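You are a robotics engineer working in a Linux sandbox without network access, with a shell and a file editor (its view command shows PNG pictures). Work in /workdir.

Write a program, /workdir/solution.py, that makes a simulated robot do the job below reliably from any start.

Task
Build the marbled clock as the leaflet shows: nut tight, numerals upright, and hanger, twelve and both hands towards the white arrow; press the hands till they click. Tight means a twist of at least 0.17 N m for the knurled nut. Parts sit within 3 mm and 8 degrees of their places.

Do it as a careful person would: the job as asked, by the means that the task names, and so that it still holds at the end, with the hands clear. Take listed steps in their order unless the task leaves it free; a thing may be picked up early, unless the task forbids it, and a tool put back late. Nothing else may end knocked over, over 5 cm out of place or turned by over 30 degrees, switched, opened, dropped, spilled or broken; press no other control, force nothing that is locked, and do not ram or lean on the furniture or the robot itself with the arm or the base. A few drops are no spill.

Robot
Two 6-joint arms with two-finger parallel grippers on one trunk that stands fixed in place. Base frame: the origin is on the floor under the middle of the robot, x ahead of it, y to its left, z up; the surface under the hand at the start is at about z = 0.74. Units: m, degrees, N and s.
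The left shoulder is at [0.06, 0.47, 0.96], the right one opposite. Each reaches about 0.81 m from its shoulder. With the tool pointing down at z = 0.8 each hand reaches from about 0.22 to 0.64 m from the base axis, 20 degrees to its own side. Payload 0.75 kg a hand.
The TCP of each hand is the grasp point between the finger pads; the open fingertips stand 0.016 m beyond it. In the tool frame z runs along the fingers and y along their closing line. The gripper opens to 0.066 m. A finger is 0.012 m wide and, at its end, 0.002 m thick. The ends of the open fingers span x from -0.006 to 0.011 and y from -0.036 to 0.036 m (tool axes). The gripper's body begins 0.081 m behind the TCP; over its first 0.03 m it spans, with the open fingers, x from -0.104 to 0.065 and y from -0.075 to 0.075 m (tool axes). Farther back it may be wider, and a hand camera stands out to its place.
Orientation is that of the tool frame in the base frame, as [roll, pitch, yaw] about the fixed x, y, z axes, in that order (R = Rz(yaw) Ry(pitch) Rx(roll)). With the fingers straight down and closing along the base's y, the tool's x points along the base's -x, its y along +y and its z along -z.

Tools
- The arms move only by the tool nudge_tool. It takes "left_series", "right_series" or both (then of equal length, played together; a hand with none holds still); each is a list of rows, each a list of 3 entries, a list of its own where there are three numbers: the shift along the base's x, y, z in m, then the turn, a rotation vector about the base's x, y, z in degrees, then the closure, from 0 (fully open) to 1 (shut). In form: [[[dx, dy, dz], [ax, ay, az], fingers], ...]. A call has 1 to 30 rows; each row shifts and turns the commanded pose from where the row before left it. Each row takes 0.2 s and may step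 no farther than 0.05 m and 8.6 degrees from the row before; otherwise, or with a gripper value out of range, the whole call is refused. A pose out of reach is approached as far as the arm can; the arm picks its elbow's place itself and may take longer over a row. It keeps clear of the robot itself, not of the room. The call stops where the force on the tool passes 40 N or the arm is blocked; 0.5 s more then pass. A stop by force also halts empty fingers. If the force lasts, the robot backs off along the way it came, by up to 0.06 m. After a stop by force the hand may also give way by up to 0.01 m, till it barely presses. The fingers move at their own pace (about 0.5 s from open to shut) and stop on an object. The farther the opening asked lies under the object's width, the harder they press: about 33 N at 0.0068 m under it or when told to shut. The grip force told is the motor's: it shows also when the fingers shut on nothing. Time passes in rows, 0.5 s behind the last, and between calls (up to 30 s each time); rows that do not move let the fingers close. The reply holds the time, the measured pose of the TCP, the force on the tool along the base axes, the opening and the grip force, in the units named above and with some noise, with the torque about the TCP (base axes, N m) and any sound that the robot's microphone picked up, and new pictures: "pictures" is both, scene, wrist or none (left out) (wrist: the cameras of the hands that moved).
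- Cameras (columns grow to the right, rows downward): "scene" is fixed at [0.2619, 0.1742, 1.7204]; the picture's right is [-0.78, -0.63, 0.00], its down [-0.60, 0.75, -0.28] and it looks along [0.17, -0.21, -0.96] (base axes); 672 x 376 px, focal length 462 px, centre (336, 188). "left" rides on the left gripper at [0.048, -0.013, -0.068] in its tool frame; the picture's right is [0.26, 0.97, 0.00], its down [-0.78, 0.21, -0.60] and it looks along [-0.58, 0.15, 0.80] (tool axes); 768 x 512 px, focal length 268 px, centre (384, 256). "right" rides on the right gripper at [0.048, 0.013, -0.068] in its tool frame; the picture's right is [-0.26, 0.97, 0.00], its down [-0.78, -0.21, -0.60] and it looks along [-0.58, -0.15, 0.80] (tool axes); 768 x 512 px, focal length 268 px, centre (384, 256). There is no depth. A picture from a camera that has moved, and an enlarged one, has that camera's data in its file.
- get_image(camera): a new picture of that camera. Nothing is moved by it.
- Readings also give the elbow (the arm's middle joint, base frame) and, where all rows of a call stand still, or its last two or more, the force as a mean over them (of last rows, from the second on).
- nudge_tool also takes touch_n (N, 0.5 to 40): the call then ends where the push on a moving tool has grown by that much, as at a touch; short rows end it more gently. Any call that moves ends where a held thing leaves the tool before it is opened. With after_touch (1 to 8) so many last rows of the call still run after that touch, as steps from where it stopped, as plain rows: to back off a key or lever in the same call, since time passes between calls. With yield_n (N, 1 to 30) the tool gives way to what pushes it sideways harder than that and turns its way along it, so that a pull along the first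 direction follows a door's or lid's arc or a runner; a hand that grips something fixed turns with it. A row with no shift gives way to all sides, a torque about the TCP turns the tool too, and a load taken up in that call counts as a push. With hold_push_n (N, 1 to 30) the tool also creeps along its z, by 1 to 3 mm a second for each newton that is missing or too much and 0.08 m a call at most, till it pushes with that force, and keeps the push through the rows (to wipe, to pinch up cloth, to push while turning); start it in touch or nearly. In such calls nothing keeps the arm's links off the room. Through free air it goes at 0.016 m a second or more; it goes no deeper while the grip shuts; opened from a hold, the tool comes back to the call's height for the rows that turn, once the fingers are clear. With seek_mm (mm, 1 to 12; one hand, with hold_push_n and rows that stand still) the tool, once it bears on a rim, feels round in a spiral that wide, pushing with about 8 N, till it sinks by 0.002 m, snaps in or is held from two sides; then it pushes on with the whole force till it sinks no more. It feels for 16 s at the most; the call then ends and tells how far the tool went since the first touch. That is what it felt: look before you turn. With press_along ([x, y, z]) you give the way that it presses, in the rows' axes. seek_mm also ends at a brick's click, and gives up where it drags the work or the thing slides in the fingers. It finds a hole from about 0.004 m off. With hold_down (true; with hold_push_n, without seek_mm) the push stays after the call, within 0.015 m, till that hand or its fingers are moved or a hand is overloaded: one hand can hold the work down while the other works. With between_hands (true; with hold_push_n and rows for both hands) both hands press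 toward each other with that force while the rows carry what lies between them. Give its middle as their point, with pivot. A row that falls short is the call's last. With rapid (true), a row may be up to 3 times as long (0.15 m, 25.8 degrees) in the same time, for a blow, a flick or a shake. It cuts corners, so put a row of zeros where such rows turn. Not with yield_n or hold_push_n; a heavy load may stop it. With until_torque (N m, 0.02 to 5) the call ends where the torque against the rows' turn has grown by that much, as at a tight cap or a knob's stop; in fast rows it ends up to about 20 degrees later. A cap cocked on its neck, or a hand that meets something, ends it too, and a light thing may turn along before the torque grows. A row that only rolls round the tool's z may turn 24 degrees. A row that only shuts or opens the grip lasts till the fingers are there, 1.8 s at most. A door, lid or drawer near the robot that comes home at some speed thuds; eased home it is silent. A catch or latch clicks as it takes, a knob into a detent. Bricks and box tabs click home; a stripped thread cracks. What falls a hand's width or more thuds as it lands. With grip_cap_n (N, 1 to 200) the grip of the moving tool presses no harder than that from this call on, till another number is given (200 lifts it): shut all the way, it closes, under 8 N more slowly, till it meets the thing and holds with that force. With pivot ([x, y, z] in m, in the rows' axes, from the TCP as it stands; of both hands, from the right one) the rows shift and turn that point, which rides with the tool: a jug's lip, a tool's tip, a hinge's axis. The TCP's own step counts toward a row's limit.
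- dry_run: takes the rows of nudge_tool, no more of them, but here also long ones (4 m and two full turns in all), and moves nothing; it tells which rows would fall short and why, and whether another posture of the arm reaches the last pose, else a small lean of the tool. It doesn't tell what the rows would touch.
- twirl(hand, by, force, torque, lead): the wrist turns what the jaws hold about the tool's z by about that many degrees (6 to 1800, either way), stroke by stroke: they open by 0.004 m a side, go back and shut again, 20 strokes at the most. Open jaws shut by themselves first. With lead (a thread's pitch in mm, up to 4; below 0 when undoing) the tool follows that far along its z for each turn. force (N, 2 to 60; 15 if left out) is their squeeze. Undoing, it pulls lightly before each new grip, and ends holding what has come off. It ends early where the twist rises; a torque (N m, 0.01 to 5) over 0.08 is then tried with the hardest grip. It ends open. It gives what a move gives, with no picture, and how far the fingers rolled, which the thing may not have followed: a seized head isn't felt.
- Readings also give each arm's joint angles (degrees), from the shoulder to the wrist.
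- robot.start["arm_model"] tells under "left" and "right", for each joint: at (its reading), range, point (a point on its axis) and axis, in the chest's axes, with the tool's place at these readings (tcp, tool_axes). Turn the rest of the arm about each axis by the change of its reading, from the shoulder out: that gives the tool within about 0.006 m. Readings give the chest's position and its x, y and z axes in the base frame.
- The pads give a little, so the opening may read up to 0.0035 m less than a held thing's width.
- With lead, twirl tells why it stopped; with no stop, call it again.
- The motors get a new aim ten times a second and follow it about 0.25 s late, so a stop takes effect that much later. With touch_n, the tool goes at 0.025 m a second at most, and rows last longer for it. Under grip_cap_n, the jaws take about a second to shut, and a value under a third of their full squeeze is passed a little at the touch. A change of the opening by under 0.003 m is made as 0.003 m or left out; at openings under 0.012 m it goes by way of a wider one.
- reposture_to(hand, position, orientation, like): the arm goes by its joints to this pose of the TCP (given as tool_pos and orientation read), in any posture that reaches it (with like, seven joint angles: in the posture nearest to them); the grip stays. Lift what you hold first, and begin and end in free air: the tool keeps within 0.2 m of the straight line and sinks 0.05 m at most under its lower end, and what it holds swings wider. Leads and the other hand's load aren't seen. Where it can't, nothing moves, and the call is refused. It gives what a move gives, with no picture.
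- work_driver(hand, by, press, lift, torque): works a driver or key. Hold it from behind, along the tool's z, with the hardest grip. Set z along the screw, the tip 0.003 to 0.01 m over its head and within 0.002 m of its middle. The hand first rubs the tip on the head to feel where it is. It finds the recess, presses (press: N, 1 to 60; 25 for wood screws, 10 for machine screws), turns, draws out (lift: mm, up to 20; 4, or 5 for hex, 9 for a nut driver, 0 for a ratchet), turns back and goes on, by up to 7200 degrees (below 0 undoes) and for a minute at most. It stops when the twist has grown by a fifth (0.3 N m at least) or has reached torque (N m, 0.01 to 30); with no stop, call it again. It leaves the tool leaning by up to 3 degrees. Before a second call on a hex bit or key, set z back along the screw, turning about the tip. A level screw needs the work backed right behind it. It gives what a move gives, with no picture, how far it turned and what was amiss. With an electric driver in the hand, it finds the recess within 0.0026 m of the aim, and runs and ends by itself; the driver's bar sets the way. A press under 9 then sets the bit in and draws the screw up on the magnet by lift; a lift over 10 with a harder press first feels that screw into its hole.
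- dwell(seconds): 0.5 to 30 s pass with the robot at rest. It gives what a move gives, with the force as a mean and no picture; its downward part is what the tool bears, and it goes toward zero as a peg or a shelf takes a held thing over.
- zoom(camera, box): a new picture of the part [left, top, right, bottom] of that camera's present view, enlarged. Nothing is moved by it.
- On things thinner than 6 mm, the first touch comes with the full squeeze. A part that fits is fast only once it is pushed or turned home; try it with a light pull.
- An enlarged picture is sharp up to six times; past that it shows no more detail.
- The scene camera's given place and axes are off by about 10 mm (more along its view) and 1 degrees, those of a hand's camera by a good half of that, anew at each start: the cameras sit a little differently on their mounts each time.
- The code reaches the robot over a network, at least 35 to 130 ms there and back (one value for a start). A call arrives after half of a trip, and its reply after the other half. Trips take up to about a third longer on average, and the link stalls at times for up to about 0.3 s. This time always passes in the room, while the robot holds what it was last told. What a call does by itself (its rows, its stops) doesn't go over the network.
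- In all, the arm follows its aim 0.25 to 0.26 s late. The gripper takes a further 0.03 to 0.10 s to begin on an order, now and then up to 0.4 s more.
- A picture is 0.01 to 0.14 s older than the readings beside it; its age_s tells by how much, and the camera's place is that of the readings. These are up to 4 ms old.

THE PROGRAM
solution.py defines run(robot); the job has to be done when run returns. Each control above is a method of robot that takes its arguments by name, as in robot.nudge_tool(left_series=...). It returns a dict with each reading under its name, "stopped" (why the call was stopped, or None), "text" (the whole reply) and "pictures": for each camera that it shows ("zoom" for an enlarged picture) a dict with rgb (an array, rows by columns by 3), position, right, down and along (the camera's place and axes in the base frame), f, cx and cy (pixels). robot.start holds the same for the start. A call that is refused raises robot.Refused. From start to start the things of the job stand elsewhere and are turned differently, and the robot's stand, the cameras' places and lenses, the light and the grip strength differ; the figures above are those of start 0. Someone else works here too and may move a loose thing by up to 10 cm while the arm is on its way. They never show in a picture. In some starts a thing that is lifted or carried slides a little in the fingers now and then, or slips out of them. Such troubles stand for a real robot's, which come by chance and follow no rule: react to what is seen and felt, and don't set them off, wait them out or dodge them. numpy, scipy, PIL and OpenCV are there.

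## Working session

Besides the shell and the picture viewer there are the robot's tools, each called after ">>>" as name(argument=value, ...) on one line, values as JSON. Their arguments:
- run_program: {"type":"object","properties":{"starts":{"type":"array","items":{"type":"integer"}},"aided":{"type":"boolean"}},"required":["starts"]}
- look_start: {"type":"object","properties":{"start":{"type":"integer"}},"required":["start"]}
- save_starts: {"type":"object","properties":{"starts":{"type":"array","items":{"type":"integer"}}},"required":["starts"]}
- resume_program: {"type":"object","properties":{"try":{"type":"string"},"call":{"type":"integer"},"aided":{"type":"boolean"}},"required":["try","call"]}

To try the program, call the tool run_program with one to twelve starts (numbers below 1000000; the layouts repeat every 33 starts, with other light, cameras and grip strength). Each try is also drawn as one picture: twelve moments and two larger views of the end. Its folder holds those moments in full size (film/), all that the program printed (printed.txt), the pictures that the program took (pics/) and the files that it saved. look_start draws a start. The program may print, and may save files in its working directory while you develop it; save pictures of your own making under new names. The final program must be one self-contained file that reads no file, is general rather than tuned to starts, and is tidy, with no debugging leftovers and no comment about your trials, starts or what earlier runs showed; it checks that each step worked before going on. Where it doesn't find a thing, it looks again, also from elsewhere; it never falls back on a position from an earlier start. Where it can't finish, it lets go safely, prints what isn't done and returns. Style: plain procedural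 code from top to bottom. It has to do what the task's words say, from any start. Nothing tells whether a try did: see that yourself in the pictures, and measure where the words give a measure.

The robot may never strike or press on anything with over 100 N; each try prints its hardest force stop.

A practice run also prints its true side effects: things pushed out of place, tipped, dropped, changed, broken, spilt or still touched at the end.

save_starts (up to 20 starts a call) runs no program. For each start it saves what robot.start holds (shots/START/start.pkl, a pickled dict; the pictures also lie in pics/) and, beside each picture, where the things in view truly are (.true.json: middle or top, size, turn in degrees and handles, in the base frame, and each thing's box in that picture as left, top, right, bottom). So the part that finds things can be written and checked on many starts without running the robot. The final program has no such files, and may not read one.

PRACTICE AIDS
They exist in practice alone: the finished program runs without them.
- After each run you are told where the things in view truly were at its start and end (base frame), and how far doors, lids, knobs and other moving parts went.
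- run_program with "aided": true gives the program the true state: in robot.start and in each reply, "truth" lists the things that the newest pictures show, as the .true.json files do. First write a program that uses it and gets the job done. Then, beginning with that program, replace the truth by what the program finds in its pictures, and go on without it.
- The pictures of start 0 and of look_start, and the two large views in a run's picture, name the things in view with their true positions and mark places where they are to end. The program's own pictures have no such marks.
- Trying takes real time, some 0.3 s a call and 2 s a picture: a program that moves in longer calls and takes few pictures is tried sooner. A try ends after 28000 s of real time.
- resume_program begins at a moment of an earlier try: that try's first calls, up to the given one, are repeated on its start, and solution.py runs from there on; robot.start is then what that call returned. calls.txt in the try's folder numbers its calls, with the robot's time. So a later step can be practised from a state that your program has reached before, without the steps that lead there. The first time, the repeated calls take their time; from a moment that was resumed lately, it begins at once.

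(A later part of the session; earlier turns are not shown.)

```bash
cd /workdir && cat src/p3_calib.py
```

```text
# ---------------------------------------------------------------- pictures

def camera_pose(picture):
    """The camera's pose in the base frame, as the picture gives it."""
    axes = np.array([picture['right'], picture['down'], picture['along']]).T
    return frame(Rotation.from_matrix(axes).as_matrix(), np.array(picture['position']) * 1000)


def project(view, points, camera=None):
    """The pixels (whole numbers at their middles) at which a view shows some points."""
    X = apply(inverse(view['camera'] if camera is None else camera), points)
    return X[..., :2] / np.maximum(X[..., 2:], 5.0) * view['f'] + view['centre']


def on_level(view, pixels, z):
    """The points at height z that a view shows at some pixels."""
    pixels = (np.asarray(pixels, float) - view['centre']) / view['f']
    rays = np.concatenate([pixels, np.ones_like(pixels[..., :1])], -1) @ view['camera'][:3, :3].T
    eye = view['camera'][:3, 3]
    return eye + rays * (z - eye[2]) / np.minimum(rays[..., 2:], -0.05)


def sample(image, pixels, outside=0):
    """An image's values at rows of pixels."""
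    pixels = np.asarray(pixels, np.float32)
    flat = pixels.reshape(-1, pixels.shape[-2], 2)
    values = cv2.remap(image, flat[..., 0], flat[..., 1], cv2.INTER_LINEAR, borderValue=(outside,) * 3)
    return values.reshape(pixels.shape[:-1] + image.shape[2:])


def blur(image, sigma):
    return cv2.GaussianBlur(image, (0, 0), sigma)


def paint(mask, pixels, value=1):
    """Fills the convex hull of some pixels."""
    corners = np.round(np.clip(pixels, -20000, 20000) * 16).astype(np.int32)
    cv2.fillConvexPoly(mask, cv2.convexHull(corners), value, shift=4)


def grown(mask, radius):
    disc = cv2.getStructuringElement(cv2.MORPH_ELLIPSE, (2 * radius + 1, 2 * radius + 1))
    return cv2.dilate(mask.astype(np.uint8), disc) > 0


def make_view(picture, camera, gains=1.0):
    return {'rgb': np.minimum(picture['rgb'] * gains, 255).astype(np.float32), 'f': picture['f'], 'camera': camera,
            'centre': np.array([picture['cx'], picture['cy']]) - 0.5,
            'hidden': np.zeros(picture['rgb'].shape[:2], np.uint8)}


def hide_fingers(view, hand):
    """Marks the part of a hand's view that its own fingers cover."""
    view['hidden'][:] = 0
    for side in (1, -1):
        hull = finger_hull(ARM[hand]['opening'], side, 75)
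        hull[4:] += [[dx, side * dy, 0] for dx in (-3, 3) for dy in (-2, 2)]
        root = (FINGER_ROOT + [0, ARM[hand]['opening'] / 2, 0]) * [1, side, 1]
        for part in (hull, root):
            paint(view['hidden'], project(view, part, ARM[hand]['mount']))
    view['hidden'] = grown(view['hidden'], int(view['f'] / 110)).astype(np.uint8)


def snap(hand, box=None):
    """A new picture of a hand's camera, or an enlarged part of one, placed by the arm's calibration."""
    arm = ARM[hand]
    if box is None:
        reply = STATE['robot'].get_image(camera=hand)
    else:
        reply = STATE['robot'].zoom(camera=hand, box=box)
    picture = reply['pictures'][hand if box is None else 'zoom']
    arm['q'] = backward(hand, camera_pose(picture) @ inverse(arm['given_mount']))
    view = make_view(picture, tool(hand) @ arm['mount'], arm['gains'])
    view.update(hand=hand, q=arm['q'], held=arm['holds'])
    hide_fingers(view, hand)
    keep(view, reply)  #DEV
    return view


def ramp(x, zero, one):
    return np.clip((x - zero) / (one - zero), 0, 1)


def chroma(rgb):
    """The logarithms of red and of blue over green; shade doesn't change them."""
    logs = np.log(rgb + 8)
    return logs[..., 0] - logs[..., 1], logs[..., 2] - logs[..., 1]


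def greenness(rgb):
    """1 on the board, 0 on whatever is grey, brown or blue."""
    red, blue = chroma(rgb)
    return ramp(red + blue, -0.14, -0.26) * ramp(red, 0.05, 0.0) * ramp(blue, -0.02, -0.07)


def blueness(rgb):
    return np.clip(((rgb[..., 2] - rgb[..., 0]) / (rgb.sum(-1) + 30) - 0.04) / 0.04, 0, 1) * (rgb[..., 2] > rgb[..., 1])


def darkness(rgb):
    return np.clip((105 - rgb.max(-1)) / 30, 0, 1)


# ---------------------------------------------------------------- fitting models to pictures

def solve_pose(misfit, x, prior, scale, rounds=3):
    """Robust Gauss-Newton steps for a small vector with a prior about zero.

    Gives the vector and the information that the misfits hold about it.
    """
    for _ in range(rounds):
        r = misfit(x)
        J = np.array([(misfit(x + 0.02 * e) - r) / 0.02 for e in np.eye(len(x))]).T
        weights = 1 / (1 + (r / scale) ** 2) / (2 * scale) ** 2
        information = J.T @ (J * weights[:, None])
        x = x - np.linalg.solve(information + prior, J.T @ (r * weights) + prior @ x)
    return x, information


def match_regions(image, known, pixels_for, wanted, x, prior, sigmas):
    """Shifts a model until a 0..1 image has the wanted values at its points, from blurred to sharp."""
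    for sigma in sigmas:
        weight = blur(known.astype(np.float32), sigma)
        soft = blur((image * known).astype(np.float32), sigma) / np.maximum(weight, 0.02)
        for _ in range(3):
            seen = sample(weight, pixels_for(x)) > 0.6
            x, _ = solve_pose(lambda v: (sample(soft, pixels_for(v)) - wanted(sigma, x))[seen], x, prior, 0.3, 1)
    return x


def search_edges(view, pixels, normals, reach, image=None):
    """Looks along the normals for the strongest edge, or for the steepest fall of a 0..1 image.

    Gives the edges' pixels and which of them were found.
    """
    offsets = np.arange(-reach - 2.5, reach + 2.6, 0.5)
    lines = pixels[:, None] + offsets[:, None] * normals[:, None]
    if image is None:
        strength = norm(ndimage.gaussian_filter1d(sample(view['rgb'], lines), 1.0, axis=1, order=1)) / 4
    else:
        strength = -ndimage.gaussian_filter1d(sample(image, lines), 1.6, axis=1, order=1) / 0.05
    strength *= 1 - 0.3 * (offsets / offsets[0]) ** 2
    strength[sample(view['hidden'], lines, 1) > 0] = 0
    strength[:, :4] = strength[:, -4:] = 0
    best = np.clip(strength.argmax(1), 1, len(offsets) - 2)
    a, b, c = (strength[np.arange(len(best)), best + k] for k in (-1, 0, 1))
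    offset = offsets[best] + 0.25 * np.clip((a - c) / np.minimum(a - 2 * b + c, -1e-6), -2, 2)
    return pixels + offset[:, None] * normals, (b > 1) & (a > 0) & (c > 0)


def outline(view, hulls, camera, spacing=3.0):
    """Points on the outline of some convex bodies as a camera sees them, and the outward normals there."""
    shadows = [project(view, hull, camera).astype(np.float32) for hull in hulls]
    orders = [cv2.convexHull(shadow, returnPoints=False).ravel() for shadow in shadows]
    points, normals = [], []
    for hull, shadow, order in zip(hulls, shadows, orders):
        closed = np.r_[order, order[0]]
        sides = np.diff(shadow[closed], axis=0)
        ends = np.r_[0, np.cumsum(norm(sides) + 1e-6)]
        along = np.arange(spacing / 2, ends[-1], max(spacing, ends[-1] / 150))
        k = np.searchsorted(ends, along) - 1
        t = ((along - ends[k]) / (ends[k + 1] - ends[k]))[:, None]
        X = hull[closed[k]] * (1 - t) + hull[closed[k + 1]] * t
        n = np.c_[sides[k, 1], -sides[k, 0]] / (norm(sides[k])[:, None] + 1e-6)
        beside = project(view, X, camera) + 1.5 * n
        free = np.ones(len(X), bool)
        for other, other_order in zip(shadows, orders):
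            if other is not shadow:
                corners = other[other_order]
                e = np.roll(corners, -1, 0) - corners
                out = ((beside[:, None] - corners) * np.c_[e[:, 1], -e[:, 0]]).sum(-1) / (norm(e) + 1e-6)
                free &= out.max(1) > 0.5
        points.append(X[free])
        normals.append(n[free])
    return np.vstack(points), np.vstack(normals)


# ---------------------------------------------------------------- the board and the arms' calibration

TABLE, BOARD, RACK_TOP, POST_TOP, SHAFT_TOP = 740.0, 752.0, 762.1, 773.1, 807.0
FACE_RADIUS, FACE_THICKNESS, FACE_TOP, SOCKET_RADIUS, SOCKET_HALF = 80.0, 8.0, 782.0, 62.0, 4.2


def rim(corners, spacing, hole=False):
    """Points along the upper edge of a level polygon, each with the direction of the open side."""
    points, outward = [], []
    for a, b in zip(corners, np.roll(corners, -1, 0)):
        count = max(1, int(norm(b - a) / spacing))
        for t in (np.arange(count) + 1) / (count + 1):
            points.append(a + (b - a) * t)
            outward.append(np.cross(b - a, [0, 0, -1 if hole else 1]) / norm(b - a))
    return np.hstack([points, outward])


def round_rim(radius, z, count, x=0.0, y=0.0, hole=False):
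    return np.hstack([ring(radius, z, count, x, y), ring(-1 if hole else 1, 0, count)])


BOARD_RIM = rim(rectangle(-159.5, 159.5, -299.5, 299.5, BOARD), 9)
RACK_RIMS = np.vstack(
    [rim(rectangle(6, 34, -283, -123, RACK_TOP), 6)]
    + [rim(rectangle(15.3, 24.7, -144.7 - 42 * i, -135.3 - 42 * i, RACK_TOP), 3, True) for i in range(4)])
CRADLE_RIMS = np.vstack(
    [[p for p in rim(rectangle(-45, 45, -45, 45, 764.5), 4) if abs(p[:2]).min() < 34]]
    + [round_rim(8, POST_TOP, 16, x, y) for x in (-46.7, 46.7) for y in (-46.7, 46.7)])
FACE_RIM = round_rim(FACE_RADIUS, 0, 120)
SOCKET_RIMS = np.vstack([rim(apply(turn(2, a) @ shift(SOCKET_RADIUS, 0, 0), rectangle(
    -SOCKET_HALF, SOCKET_HALF, -SOCKET_HALF, SOCKET_HALF, 0)), 2, True) for a in (0, 90, 180, 270)])

# The spread of an arm's errors: stand, joints, tool, and the rest that changes from pose to pose.
ERROR_SPREAD = np.array([25] * 2 + [5] + [0.3] * 3 + [2.5] * 6 + [0.7] * 3 + [0.6] * 3 + [0.5] * 3 + [0.15] * 3)


def moved_rims(rims, T):
    return np.hstack([apply(T, rims[:, :3]), rims[:, 3:] @ T[:3, :3].T])


def rim_normals(view, rims, camera):
    ahead = rims[:, :3] + 0.1 * np.cross(rims[:, 3:], [0, 0, 1])
    along = project(view, ahead, camera) - project(view, rims[:, :3], camera)
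    return np.c_[along[:, 1], -along[:, 0]] / (norm(along)[:, None] + 1e-9)


def rim_edges(view, rims, camera, reach, image=None):
    """Finds the rims that a camera sees clear of their own side walls: points, pixels and normals."""
    X, outward = rims[:, :3], rims[:, 3:]
    pixels, normals = project(view, X, camera), rim_normals(view, rims, camera)
    sight = camera[:3, 3] - X
    wall = (sight * outward).sum(1) / sight[:, 2] ** 2 * 8 * view['f']
    edges, found = search_edges(view, pixels, normals, reach, image)
    found &= ((wall < 0) | (wall > reach + 2.5) | (image is not None)) & (sight @ camera[:3, 2] < -20)
    return X[found], edges[found], normals[found]


def fixed_edges(view, camera, reach):
    """Finds the edges whose places on the board are known at this stage."""
    middle = round_rim(FACE_RADIUS, FACE_TOP, 120) if STATE['face_on'] else CRADLE_RIMS
    found = (rim_edges(view, BOARD_RIM, camera, reach, (view['rgb'][..., 1] - view['rgb'][..., 0]) / 30),
             rim_edges(view, np.vstack([RACK_RIMS, middle]), camera, reach))
    return [np.vstack(both) for both in zip(*found)]


def match_board(view, camera_for, prior, sigmas):
    """Lays the board roughly over the green of a picture."""
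    xs, ys = np.arange(-220, 221, 8.0), np.arange(-360, 361, 8.0)
    X = np.stack(np.broadcast_arrays(xs[:, None], ys[None, :], BOARD), -1)
    x, y = X[..., 0], X[..., 1]
    green = (abs(x) < 160) & (abs(y) < 300) & (np.maximum(abs(x), abs(y)) > 48)
    green &= (abs(x - 20) > 14) | (abs(y + 203) > 80)
    known = (view['hidden'] == 0) & (darkness(view['rgb']) < 0.5)

    def wanted(sigma, v):
        eye = camera_for(v)[:3, 3]
        face = eye + (np.array([0, 205, 786]) - eye) * (eye[2] - BOARD) / (eye[2] - 786)
        model = green & (np.hypot(x - face[0], y - face[1]) > FACE_RADIUS * (eye[2] - BOARD) / (eye[2] - 786))
        return blur(model.astype(np.float32), sigma * (eye[2] - BOARD) / view['f'] / 8)

    return match_regions(greenness(view['rgb']), known, lambda v: project(view, X, camera_for(v)), wanted,
                         np.zeros(len(prior)), prior, sigmas)


def find_board(pictures):
    """Places the green board roughly, from what all cameras show of the table."""
    xs, ys = np.arange(0, 900, 10.0), np.arange(-700, 800, 10.0)
    X = vector(xs[None, :], ys[:, None], BOARD)
    votes = np.zeros(X.shape[:2], np.float32)
    for camera, picture in pictures.items():
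        view = make_view(picture, camera_pose(picture))
        rgb = blur(view['rgb'], 1.5)
        vote = (2 * greenness(rgb) - 1) * (1 - darkness(rgb)) * (1 - blueness(rgb))
        votes += sample(vote, project(view, X)) * (1.0 if camera == 'scene' else 0.3)
    choices = []
    for angle in np.arange(-20, 21, 1.0):
        x, y, _ = np.moveaxis(apply(turn(2, -angle), X[35:116, 15:76] - X[75, 45]), -1, 0)
        beyond = np.maximum(abs(x) - 160, abs(y) - 300)
        pattern = np.clip(-beyond / 10, -1, 1) * (beyond < 50)
        scores = cv2.filter2D(votes, -1, pattern.astype(np.float32), borderType=cv2.BORDER_CONSTANT)
        choices.append((scores.max(), angle, X.reshape(-1, 3)[scores.argmax()]))
    score, angle, middle = max(choices, key=lambda choice: choice[0])
    note('board', score, angle, middle)  #DEV
    STATE['board_from_base'] = inverse(shift(*middle[:2], 0) @ turn(2, angle))
    return score > 900


def calibrate_mount(hand):
    """Finds where a hand's camera truly sits, from the outline of the fingers before it."""
    arm = ARM[hand]
    view = snap(hand)
    view['hidden'][:] = 0
    dark = darkness(view['rgb'])
    hulls = [finger_hull(arm['opening'], side) for side in (1, -1)]
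    long_hulls = [finger_hull(arm['opening'], side, 40) for side in (1, -1)]
    model, near = np.zeros(dark.shape, np.float32), np.zeros(dark.shape, np.uint8)
    for hull, long_hull in zip(hulls, long_hulls):
        paint(model, project(view, long_hull, arm['given_mount']))
        paint(near, project(view, hull[:4], arm['given_mount']))
    rows, columns = np.nonzero(grown(near, 45)[::3, ::3])
    pixels = np.c_[columns, rows][None] * 3.0
    rays = np.concatenate([(pixels - view['centre']) / view['f'], np.ones((1, len(rows), 1))], -1)
    X = apply(arm['given_mount'], rays * apply(inverse(arm['given_mount']), TIP)[2])
    prior = np.diag(1 / np.array([6, 6, 6, 0.3, 0.3, 0.3]) ** 2)

    def mount_for(v):
        return arm['given_mount'] @ twist(np.r_[v, np.zeros(6 - len(v))])

    v = match_regions(dark, np.ones(dark.shape, bool), lambda v: project(view, X, mount_for(v)),
                      lambda sigma, v: sample(blur(model, sigma), pixels), np.zeros(3), prior[:3, :3], (20, 10, 4))
    v = np.r_[v, 0, 0, 0]
    for reach in (6, 3, 2):
        points, normals = outline(view, hulls, mount_for(v))
        end = points[:, 2] > -4
        points, normals = points[end], normals[end]
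        edges, found = search_edges(view, project(view, points, mount_for(v)), normals, reach,
                                    -view['rgb'].mean(-1) / 100)

        def misfit(v):
            return ((project(view, points, mount_for(v)) - edges) * normals).sum(1)[found]

        v, _ = solve_pose(misfit, v, prior, reach / 6)
    note('mount', hand, v, found.mean(), np.median(abs(misfit(v))))  #DEV
    if (abs(misfit(v)) < 0.7).sum() < 0.6 * len(points):
        return False
    arm['mount'] = mount_for(v)
    return True


def balance_colours(view):
    """Sets a camera's gains so that the board has its own green and the table is grey."""
    pixels = project(view, vector(np.arange(-150, 151, 6)[None], np.arange(-290, 100, 6)[:, None], BOARD))
    colours = sample(blur(view['rgb'], 1), pixels)
    red, blue = (np.median(c) for c in chroma(colours[greenness(colours) > 0.5]))
    gains = ARM[view['hand']]['gains'] * np.exp([-0.155 - red, 0, -0.17 - blue])
    ARM[view['hand']]['gains'] = gains / gains.min()


def look(hand):
    """Takes a picture and refines the arm's calibration by the board's edges in it."""
    view = snap(hand)
    calibrate(view)
    return view


def calibrate(view, rough=False):
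    """One step of a Kalman filter over an arm's errors; gives whether the picture fitted."""
    hand, q = view['hand'], view['q']
    arm = ARM[hand]
    fading = np.ones(24)
    fading[18:] = np.exp(-norm((q - arm['seen_at']) / [8, 8, 8, 20, 20, 30]) - 0.1)
    x = arm['x'] * fading
    P = arm['P'] * np.outer(fading, fading) + np.diag(ERROR_SPREAD ** 2 * (1 - fading ** 2))

    def offset(x):
        return untwist(inverse(expected) @ tool_at(hand, q, x) @ arm['mount'])

    def jacobian(x):
        return np.array([(offset(x + 0.05 * e) - offset(x)) / 0.05 for e in np.eye(24)]).T

    expected = tool_at(hand, q, x) @ arm['mount']
    J = jacobian(x)
    spread = J @ P @ J.T
    prior = np.linalg.inv(spread)
    doubt = np.sqrt(np.trace(spread[3:, 3:]))
    v = np.zeros(6)
    if rough:
        v = match_board(view, lambda v: expected @ twist(v), prior, (24, 12, 6, 3))
    for reach in ((8, 5, 3, 2) if rough or doubt > 0.8 else (4, 2.5, 2)):
        X, edges, normals = fixed_edges(view, expected @ twist(v), reach)
        if len(X) < 25:
            return False

        def misfit(v):
            return ((project(view, X, expected @ twist(v)) - edges) * normals).sum(1)

        v, information = solve_pose(misfit, v, prior, reach / 5)
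    share = (abs(misfit(v)) < 0.6).mean()
    note('calib', hand, len(X), share, v, v @ prior @ v)  #DEV
    if share < 0.5:
        return False
    measured = v + np.linalg.solve(information + 1e-6 * prior, prior @ v)
    noise = np.linalg.inv(information / 2 + 1e-6 * prior) + np.diag([0.1] * 3 + [0.04] * 3) ** 2
    new = x
    for _ in range(3):
        J = jacobian(new)
        gain = P @ J.T @ np.linalg.inv(J @ P @ J.T + noise)
        new = x + gain @ (measured - offset(new) - J @ (x - new))
    arm['x'], arm['P'], arm['seen_at'] = new, P - gain @ J @ P, q
    arm['errors'] = arm_errors(hand, new)
    view['camera'] = tool_at(hand, q) @ arm['mount']
    return True


def wake_up(robot):
    """Reads the start, finds the board and parks both arms."""
    STATE.clear()
    WORLD.clear()
    STATE.update(robot=robot, face_on=False, board_from_base=np.eye(4))
    for hand in SIDE:
        ARM[hand] = {'x': np.zeros(24), 'P': np.diag(ERROR_SPREAD ** 2), 'seen_at': np.zeros(6), 'asked': WIDEST,
                     'parked': False, 'slack': np.zeros(6), 'lag': np.zeros(6), 'holds': None, 'gains': 1.0}
    read(robot.start)
    for hand, arm in ARM.items():
        assume_command(hand, arm['q'], False)
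        arm['given_mount'] = arm['mount'] = inverse(arm['read']) @ camera_pose(robot.start['pictures'][hand])
        arm['errors'] = arm_errors(hand, arm['x'])
        arm['lens'] = {'f': robot.start['pictures'][hand]['f'], 'centre': np.array([383.5, 255.5])}
    for hand in SIDE:
        park(hand)
    found = find_board(robot.start['pictures']) or find_board(
        {camera: robot.get_image(camera=camera)['pictures'][camera] for camera in ('scene', 'left', 'right')})
    for hand, arm in ARM.items():
        arm['errors'] = arm_errors(hand, arm['x'])
    return found
```

```bash
cd /workdir && cat src/p4_models.py src/p5_see.py src/p6_face.py
```

```text
# ---------------------------------------------------------------- the parts, and what stands in the way

def prism(corners, low, high):
    """A convex body whose outline is mirrored about its x axis."""
    return np.array([[x, side * y, z] for z in (low, high) for x, y in corners for side in (1, -1)], float)


def drum(radius, low, high, count=48, x=0.0, y=0.0):
    return np.vstack([ring(radius, low, count, x, y), ring(radius, high, count, x, y)])


def part(kind, colour, radius, half, bodies, holes=()):
    """A part's origin is the middle of what the fingers take: so wide in radius and so high in half."""
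    core = np.array([14.0 if kind == 'plate' else 0, 0, 0])
    skin = np.vstack([body.mean(0) + (body[::max(1, len(body) // 12)] - body.mean(0)) * share
                      for body in (bodies[:1] if kind == 'peg' else bodies) for share in (0.4, 0.85)])
    return {'kind': kind, 'colour': colour, 'radius': radius, 'half': half, 'bodies': bodies, 'holes': holes,
            'core': core, 'skin': skin}


def peg(colour):
    head = np.vstack([drum(10.5, -4.5, 3.7), ring(9.7, 4.5, 48)])
    stem = np.vstack([prism([(-4, 4), (4, 4)], -10, -4.5), rectangle(-2.5, 2.5, -2.5, 2.5, -11.5)])
    return part('peg', colour, 10.5, 4.5, [head, stem])


def pointer(colour, half, blade, holes):
    tail = [(-16, 3), (-5, 3)]
    return part('pointer', colour, 8.5, half,
                [drum(8.5, -half, half), prism(tail, -half, 2 - half), prism(blade, -half, 2 - half)], holes)


PARTS = {
    'hanger': part('plate', 'steel', 13, 1, [prism([(-13, 9), (-9, 13), (26, 13), (41, 7)], -1, 1)],
                   [(0, 4.6), (33, 3.2)]),
    'washer': part('ring', 'red', 15, 1.5, [drum(15, -1.5, 1.5)], [(0, 4.3)]),
    'nut': part('ring', 'brass', 12.3, 4.5, [drum(12.5, -4.5, 4.5, 12)], [(0, 4.2)]),
    'twelve': peg('red'), 'three': peg('yellow'), 'six': peg('green'), 'nine': peg('orange'),
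    'hour': pointer('black', 4, [(5, 3.5), (28, 5), (40, 0)], [(0, 2.7)]),
    'minute': pointer('white', 5.5, [(5, 2.45), (40.6, 3.5), (58, 0)], []),
    'face': part('face', 'blue', FACE_RADIUS, 4, [drum(FACE_RADIUS, -FACE_THICKNESS, 0)]),
}

FIXTURES = (
    [rectangle(-160, 160, -300, 300, BOARD), rectangle(-45, 45, -45, 45, 765), rectangle(-28, 28, -28, 28, 769),
     ring(4, 794), ring(2.6, SHAFT_TOP), rectangle(6, 34, -284, -123, 762), ring(37, 782, 24, 0, 205),
     rectangle(85, 125, -142, -128, 760), rectangle(98, 112, -207, -193, 760),
     rectangle(-145, 105, -560, -335, 790), rectangle(130, 450, -600, -330, 830), rectangle(-300, 400, 325, 640, 810)]
    + [ring(8, POST_TOP, 12, x, y) for x in (-46.5, 46.5) for y in (-46.5, 46.5)])
MAP_CORNER = np.array([-450, -650])


def bodies_at(name, T):
    return [apply(T, body) for body in PARTS[name]['bodies']]


def height_map(without=(), narrow=False):
    """The height of whatever stands on the table, mm by mm."""
    heights = np.full((1300, 1000), TABLE, np.float32)
    bodies = FIXTURES + [body for name, T in WORLD.items() if name not in without for body in bodies_at(name, T)]
    leaflet = max([190] + [T[0, 3] + 25 for T in WORLD.values()])
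    bodies += [] if narrow else [rectangle(leaflet + 0.36 * h, 500, -280, 280, TABLE + h + 15) for h in range(0, 270, 15)]
    for body in sorted(bodies, key=lambda body: body[:, 2].max()):
        paint(heights, body[:, :2] - MAP_CORNER, body[:, 2].max())
    return heights


def widened(heights, radius):
    return cv2.dilate(heights, cv2.getStructuringElement(cv2.MORPH_ELLIPSE, (2 * radius + 1, 2 * radius + 1)))


def height_under(heights, points):
    column, row = np.moveaxis(np.round(points[..., :2] - MAP_CORNER).astype(int), -1, 0)
    return heights[np.clip(row, 0, heights.shape[0] - 1), np.clip(column, 0, heights.shape[1] - 1)]


# ---------------------------------------------------------------- choosing poses of the tool

GRIPPER = np.array([[x, y, -81] for x in np.linspace(-104, 65, 8) for y in np.linspace(-75, 75, 7)]
                   + [[x, y, -200] for x in (-60, 0, 60) for y in (-60, 0, 60)])
GRIPPER_CORNERS = np.array([TIP] + [[x, y, z] for x, width, z in ((-104, 25, -90), (-104, 25, -125), (-30, 75, -81),
                                                                   (65, 45, -81)) for y in (-width, width)])


def finger_points(shut, wide):
    """Points on the fingers' ends all the way between two openings, and on their roots."""
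    ends = [[x, side * y, 16 - d] for d in (0, 3, 7, 12, 18, 26) for side in (1, -1)
            for x in np.linspace(-1.5 - 0.344 * d, 8.43 + 0.196 * d, 3)
            for y in (shut / 2 + 1, wide / 2 + 1.59 + 0.449 * d)]
    roots = [(FINGER_ROOT + [0, wide / 2, 0]) * [1, side, 1] for side in (1, -1)]
    return np.array(ends), np.vstack(roots)


def effort(hand, T):
    """How badly some tool poses suit an arm: stretched it aims poorly; out of its reach this is infinite."""
    q = joints_for(hand, T)
    margin = np.minimum(q - JOINT_LOW, JOINT_HIGH - q)[..., [0, 1, 3, 4, 5]].min(-1)
    elbow = q[..., 2] + min(0, ARM[hand]['x'][8])
    corners = apply(forward(hand, q), GRIPPER_CORNERS)
    off_stand = np.maximum(corners[..., 0] - 192, corners[..., 2] - 851).min(-1) > 0
    off_shoulder = norm(corners[..., :2] - SHOULDER[hand][:2]).min(-1) > 190
    cost = (np.maximum(70 - elbow, 0) / 22) ** 2 + (np.maximum(14 - margin, 0) / 10) ** 2
    return np.where((margin > 3) & (elbow > 33) & (q[..., 2] < 150) & off_stand & off_shoulder, cost, np.inf)


def viewpoints(point, height, sideways=(0,), hands=tuple(SIDE), heading=None):
    """An arm and its poses, side by side with the fingertips at a height, for looking down at a point."""
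    headings, leans = (a.ravel() for a in np.meshgrid(np.arange(0, 360, 10.0), (20, 30, 40, 50)))
    back = 50 + (leans - 30) * 2.5
    T = np.array([shift(*point[:2], height) @ turn(2, headings) @ pinch(vector(-back, y, 0), 0, leans)
                  for y in sideways])
    clear = (apply(T, GRIPPER)[..., 2] - height_under(height_map(), apply(T, GRIPPER))).min(-1) > 30
    choices = []
    for hand in hands:
        cost = np.where(clear, effort(hand, T), np.inf).max(0) + ((leans - 30) / 15) ** 2 + 0.7 * ARM[hand]['parked']
        if heading is None:
            cost += abs(joints_for(hand, T[0]) - ARM[hand]['q']).max(-1) / 150
        else:
            cost += abs(wrap(headings - heading)) / 30
        choices.append((cost.min(), hand, T[:, cost.argmin()]))
    cost, hand, poses = min(choices, key=lambda choice: choice[0])
    return hand, list(poses) if np.isfinite(cost) else []


def calibrate_arm(hand):
    """Finds the camera's seat on the hand, then the arm's errors from a few views of the board."""
    use(hand)
    side = SIDE[hand]

    def visit(x, y, height, heading):
        for T in viewpoints((x, y * side), height, hands=[hand], heading=heading * side)[1]:
            travel(hand, T)

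    for place in ((-50, -100, 900, 0), (100, -100, 880, 40), (-60, -230, 880, -40), (100, 60, 880, 0)):
        visit(*place)
        if calibrate_mount(hand):
            break
    for place in ((-20, -60, 990, 0), (0, -100, 1020, 30), (0, 0, 960, -30)):
        visit(*place)
        view = snap(hand)
        if calibrate(view, rough=True):
            balance_colours(view)
            break
    else:
        return False
    for place in ((0, -40, 900, 90), (30, 0, 860, -20)):
        visit(*place)
        look(hand)
    return True


def zoom_on(hand, points):
    """An enlarged picture of some points, as the hand's camera sees them now."""
    pixels = project(dict(ARM[hand]['lens'], camera=tool(hand) @ ARM[hand]['mount']), points)
    low, high = pixels.min(0), pixels.max(0)
    k = np.clip(((high - low) / [3, 2]).max() * 1.25 + 6, 43, 255)
    middle = np.clip((low + high) / 2, [1.5 * k, k], [768 - 1.5 * k, 512 - k])
    return snap(hand, [int(v) for v in np.r_[middle - [1.5 * k, k], middle + [1.5 * k, k]]])


# ---------------------------------------------------------------- seeing the small parts

# Per colour: the range of its hue (the bearing of its chroma) and its least strength.
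HUES = {'red': (-25, 15, 0.5), 'green': (-135, -108, 0.4), 'yellow': (-102, -62, 0.36), 'orange': (-98, -58, 0.3),
        'brass': (-112, -62, 0.36), 'wood': (-62, -42, 0.33)}
ARROW = np.array([[91, -14, BOARD], [91, 14, BOARD], [121, 0, BOARD]])


def hue_mask(rgb, colour):
    tint = vector(*chroma(rgb))
    low, high, least = HUES[colour]
    mask = (bearing(tint) > low) & (bearing(tint) < high) & (norm(tint) > least)
    return mask | (rgb[..., :2].min(-1) > 250) if colour == 'brass' else mask


def grey_mask(view, rgb, colour):
    """Where a view is grey, and lighter or darker than the board or the table about it."""
    red, blue = chroma(rgb)
    grey = (red > -0.085) & (red < 0.09) & (blue > -0.2) & (blue < 0.16) & (view['hidden'] == 0)
    x, y, _ = np.moveaxis(on_level(view, vector(*np.indices(grey.shape)[::-1]), BOARD), -1, 0)
    on_board = (abs(x) < 159.5) & (abs(y) < 299.5)
    table = ~on_board & grey & (x > -195) & (x < 230) & (abs(y) < 330)
    light, green = rgb[..., 1], on_board & (greenness(rgb) > 0.5)
    board_light = np.percentile(light[green], 70) if green.sum() > 500 else 150
    sigma = 20 * view['f'] / (view['camera'][2, 3] - BOARD) / 8
    around = [cv2.resize(blur(np.float32(a[::8, ::8]), sigma), grey.shape[::-1]) for a in (light * table, table)]
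    table_light = (around[0] + 0.01 * board_light) / (around[1] + 0.008)
    if colour == 'black':
        dark = (rgb.max(-1) < 0.33 * board_light) & (red < 0.15)
        return dark | grey & np.where(on_board, light < board_light, light < 0.6 * table_light)
    least = 0.55 * board_light
    return grey & np.where(on_board, light > least, light > np.minimum(1.1 * table_light, 250))


def colour_mask(view, name):
    """1 where a view has a part's colour, 0 where it hasn't, and a half where that can't be told."""
    rgb, colour = blur(view['rgb'], 0.8), PARTS[name]['colour']
    mask = hue_mask(rgb, colour) if colour in HUES else grey_mask(view, rgb, colour)
    unknown = view['hidden'].copy()
    if colour in ('white', 'steel', 'brass') and not view['held']:
        paint(unknown, project(view, ARROW))
    mask = ndimage.binary_fill_holes(mask & (unknown == 0))
    return np.where(unknown > 0, 0.5, mask).astype(np.float32)


def pixels_per_mm(view, point):
    return view['f'] / apply(inverse(view['camera']), point)[2]


def face_rims(name, eye):
    """The edges of the flat side that a part turns to an eye, which is given in the part's frame."""
    part = PARTS[name]
    z = np.sign(eye[2]) * part['half']
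    rims = [round_rim(radius, z, 16, x, hole=True) for x, radius in part['holes']]
    if part['kind'] != 'plate':
        rims.append(round_rim(part['radius'] - (0.8 if part['kind'] == 'peg' and z > 0 else 0), z, 48))
    return np.vstack(rims) if abs(eye[2]) > 0.3 * norm(eye) else np.zeros((0, 6))


def part_edges(view, name, T, reach, mask=None):
    """Finds a part's edges within so many mm of a pose: by its outline in a mask, or else all of them by contrast.

    Gives the points in the part's frame, the edges' pixels, their normals and which were found.
    """
    camera, bodies = inverse(T) @ view['camera'], PARTS[name]['bodies']
    scale = pixels_per_mm(view, T[:3, 3])
    points, normals = outline(view, bodies, camera, scale)
    if PARTS[name]['kind'] == 'peg':
        points, normals = points[points[:, 2] > -4.51], normals[points[:, 2] > -4.51]
    rims = face_rims(name, camera[:3, 3])
    if mask is None and len(rims):
        points, normals = np.vstack([points, rims[:, :3]]), np.vstack([normals, rim_normals(view, rims, camera)])
    pixels = project(view, points, camera)
    seen = sample(view['hidden'] if mask is None else np.uint8(mask == 0.5), pixels[None], 1)[0] == 0
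    if seen.sum() < 8:
        return points[:0], pixels[:0], normals[:0], seen[:0]
    edges, found = search_edges(view, pixels[seen], normals[seen], max(reach * scale, 1.5), mask)
    return points[seen], edges, normals[seen], found


def fit_part(name, views, guess, spread, reaches, masks=None, start=None):
    """Lays a part's edges over those in some views. Gives its pose and the share of edges that agree."""
    prior = np.diag(1 / np.asarray(spread, float) ** 2)
    v = np.zeros(6) if start is None else untwist(inverse(guess) @ start)
    scales = [pixels_per_mm(view, guess[:3, 3]) for view in views]
    if min(scales) < 0:
        return guess, 0.0
    for reach in reaches:
        matches = [part_edges(view, name, guess @ twist(v), reach, mask)
                   for view, mask in zip(views, masks or [None] * len(views))]

        def misfit(v):
            T = guess @ twist(v)
            return np.concatenate([((project(view, apply(T, points)) - edges) * normals).sum(1)[found] / scale
                                   for view, scale, (points, edges, normals, found) in zip(views, scales, matches)])

        v, _ = solve_pose(misfit, v, prior, reach / 3, 2)
    count = sum(len(match[0]) for match in matches)
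    return guess @ twist(v), (abs(misfit(v)) < reaches[-1] / 2).sum() / max(count, 30 * len(views))


def gap_under(name, T, heights):
    """How far a part is from resting on what is under it."""
    points = np.vstack(bodies_at(name, T) + [T[:3, 3] - [0, 0, PARTS[name]['half']]])
    return (points[:, 2] - height_under(heights, points)).min()


def attitudes(name):
    """Ways in which a part might lie, each with all its turns about the vertical that must be told apart."""
    kind, yaws = PARTS[name]['kind'], turn(2, np.arange(0, 360, 4.0))
    if kind == 'plate':
        return [yaws]
    if kind == 'pointer':
        return [yaws @ turn(1, 8 * abs(np.sin(np.radians(roll)))) @ turn(0, roll) for roll in range(0, 360, 45)]
    return [turn(2, [yaw]) @ turn(1, tilt) for tilt, step in ((0, 360), (22, 60), (43, 30), (66, 30), (88, 24))
            for yaw in range(0, 360, step)]


def stem_evidence(views, T):
    """From -1 to 1: whether a peg's stem shows where this pose puts it in sight."""
    votes = []
    for view in views:
        eye = apply(inverse(T), view['camera'][:3, 3])
        colours = sample(view['rgb'], project(view, apply(T, rectangle(-2, 2, -2, 2, -10)))[None])
        votes.append((2 * hue_mask(colours, 'wood').mean() - 1) * (eye[2] < 0.3 * norm(eye)))
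    return np.mean(votes)


def search_part(name, views, around):
    """Finds how a part lies near a place, in views from two sides. None if it isn't there."""
    part, heights = PARTS[name], height_map(WORLD, narrow=True)
    masks = [colour_mask(view, name) for view in views]
    coarse, fine = ([blur(mask, sigma * pixels_per_mm(view, around)) for view, mask in zip(views, masks)]
                    for sigma in (0.5 * part['radius'], 1.0))

    def cover(images, points):
        return sum(sample(image, project(view, points)) for view, image in zip(views, images))

    steps = np.arange(-26, 27, 1.0)
    grid = around * [1, 1, 0] + vector(steps[:, None, None], steps[:, None], np.arange(742, 795, 1.0))
    core = grid.reshape(-1, 3)[cover(coarse, grid).argmax()]
    places = shift(*(core + 3 * np.array(list(itertools.product((0, -1, 1), repeat=3)))).T)
    skin = part['skin']
    rough = []
    for turns in attitudes(name):
        guesses = (places[:, None] @ turns @ shift(*-part['core'])).reshape(-1, 4, 4)
        guess = guesses[cover(fine, apply(guesses, skin)).mean(-1).argmax()]
        rough.append(fit_part(name, views, guess, [6, 6, 6, 2, 2, 4], (4, 2.5, 1.5), masks))
    tries = []
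    for T, outline_share in rough[:1] + sorted(rough[1:], key=lambda fit: -fit[1])[:7]:
        for T in [T, T @ turn(0, 180)] if part['kind'] == 'peg' else [T]:
            T, share = fit_part(name, views, T, [2, 2, 2, 6, 6, 6], (1.5, 1.0, 0.7, 0.5))
            stem = stem_evidence(views, T) if part['kind'] == 'peg' else 0
            afloat = max(abs(gap_under(name, T, heights)) - 2, 0)
            tries.append((share + 0.5 * outline_share + 0.2 * stem - 0.03 * afloat, share, outline_share, T))
    score, share, outline_share, T = max(tries, key=lambda entry: entry[0])
    note('search', name, T[:3, 3], 'tilt', slope(T[:3, 2]), 'outline', outline_share, 'share', share, 'gap', gap_under(name, T, heights), T)  #DEV
    return T if score > 0.8 and share > 0.45 else None


# ---------------------------------------------------------------- the face

FACE_DETAIL = np.vstack([SOCKET_RIMS, round_rim(SOCKET_HALF, 0, 16, hole=True)])


def fit_face(view, guess, spread):
    """Finds the pose of the face's upper side near a guess; None if it isn't there."""
    prior = np.diag(1 / np.asarray(spread, float) ** 2)
    size = int(view['f'] / norm(view['camera'][:3, 3] - guess[:3, 3]) * 3) + 1
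    marbled = ~grown(~grown(blueness(view['rgb']) > 0.5, size), size)
    grid = np.arange(-110, 111, 4.0)
    X = np.stack(np.broadcast_arrays(grid[:, None], grid[None, :], 0.0), -1)
    disc = (norm(X) < FACE_RADIUS).astype(np.float32)
    v = match_regions(marbled, view['hidden'] == 0, lambda v: project(view, apply(guess @ twist(v), X)),
                      lambda sigma, v: blur(disc, sigma * 3 / size / 4), np.zeros(6), prior, (12, 6, 3))
    light = np.clip((view['rgb'][..., 2] - 40) / 60, 0, 1)
    for reach in (8, 5, 3, 2):
        T = guess @ twist(v)
        found = [rim_edges(view, moved_rims(rims, T), view['camera'], reach, image)
                 for rims, image in ((FACE_RIM, None), (FACE_DETAIL, light))]
        points, edges, normals = (np.vstack(both) for both in zip(*found))
        points = apply(inverse(T), points)

        def misfit(v):
            return ((project(view, apply(guess @ twist(v), points)) - edges) * normals).sum(1)

        v, _ = solve_pose(misfit, v, prior, reach / 5)
    good = abs(misfit(v)) < 0.8
    note('face', v, good.sum(), len(good), (good & (norm(points) < 75)).sum())  #DEV
    return guess @ twist(v)
```

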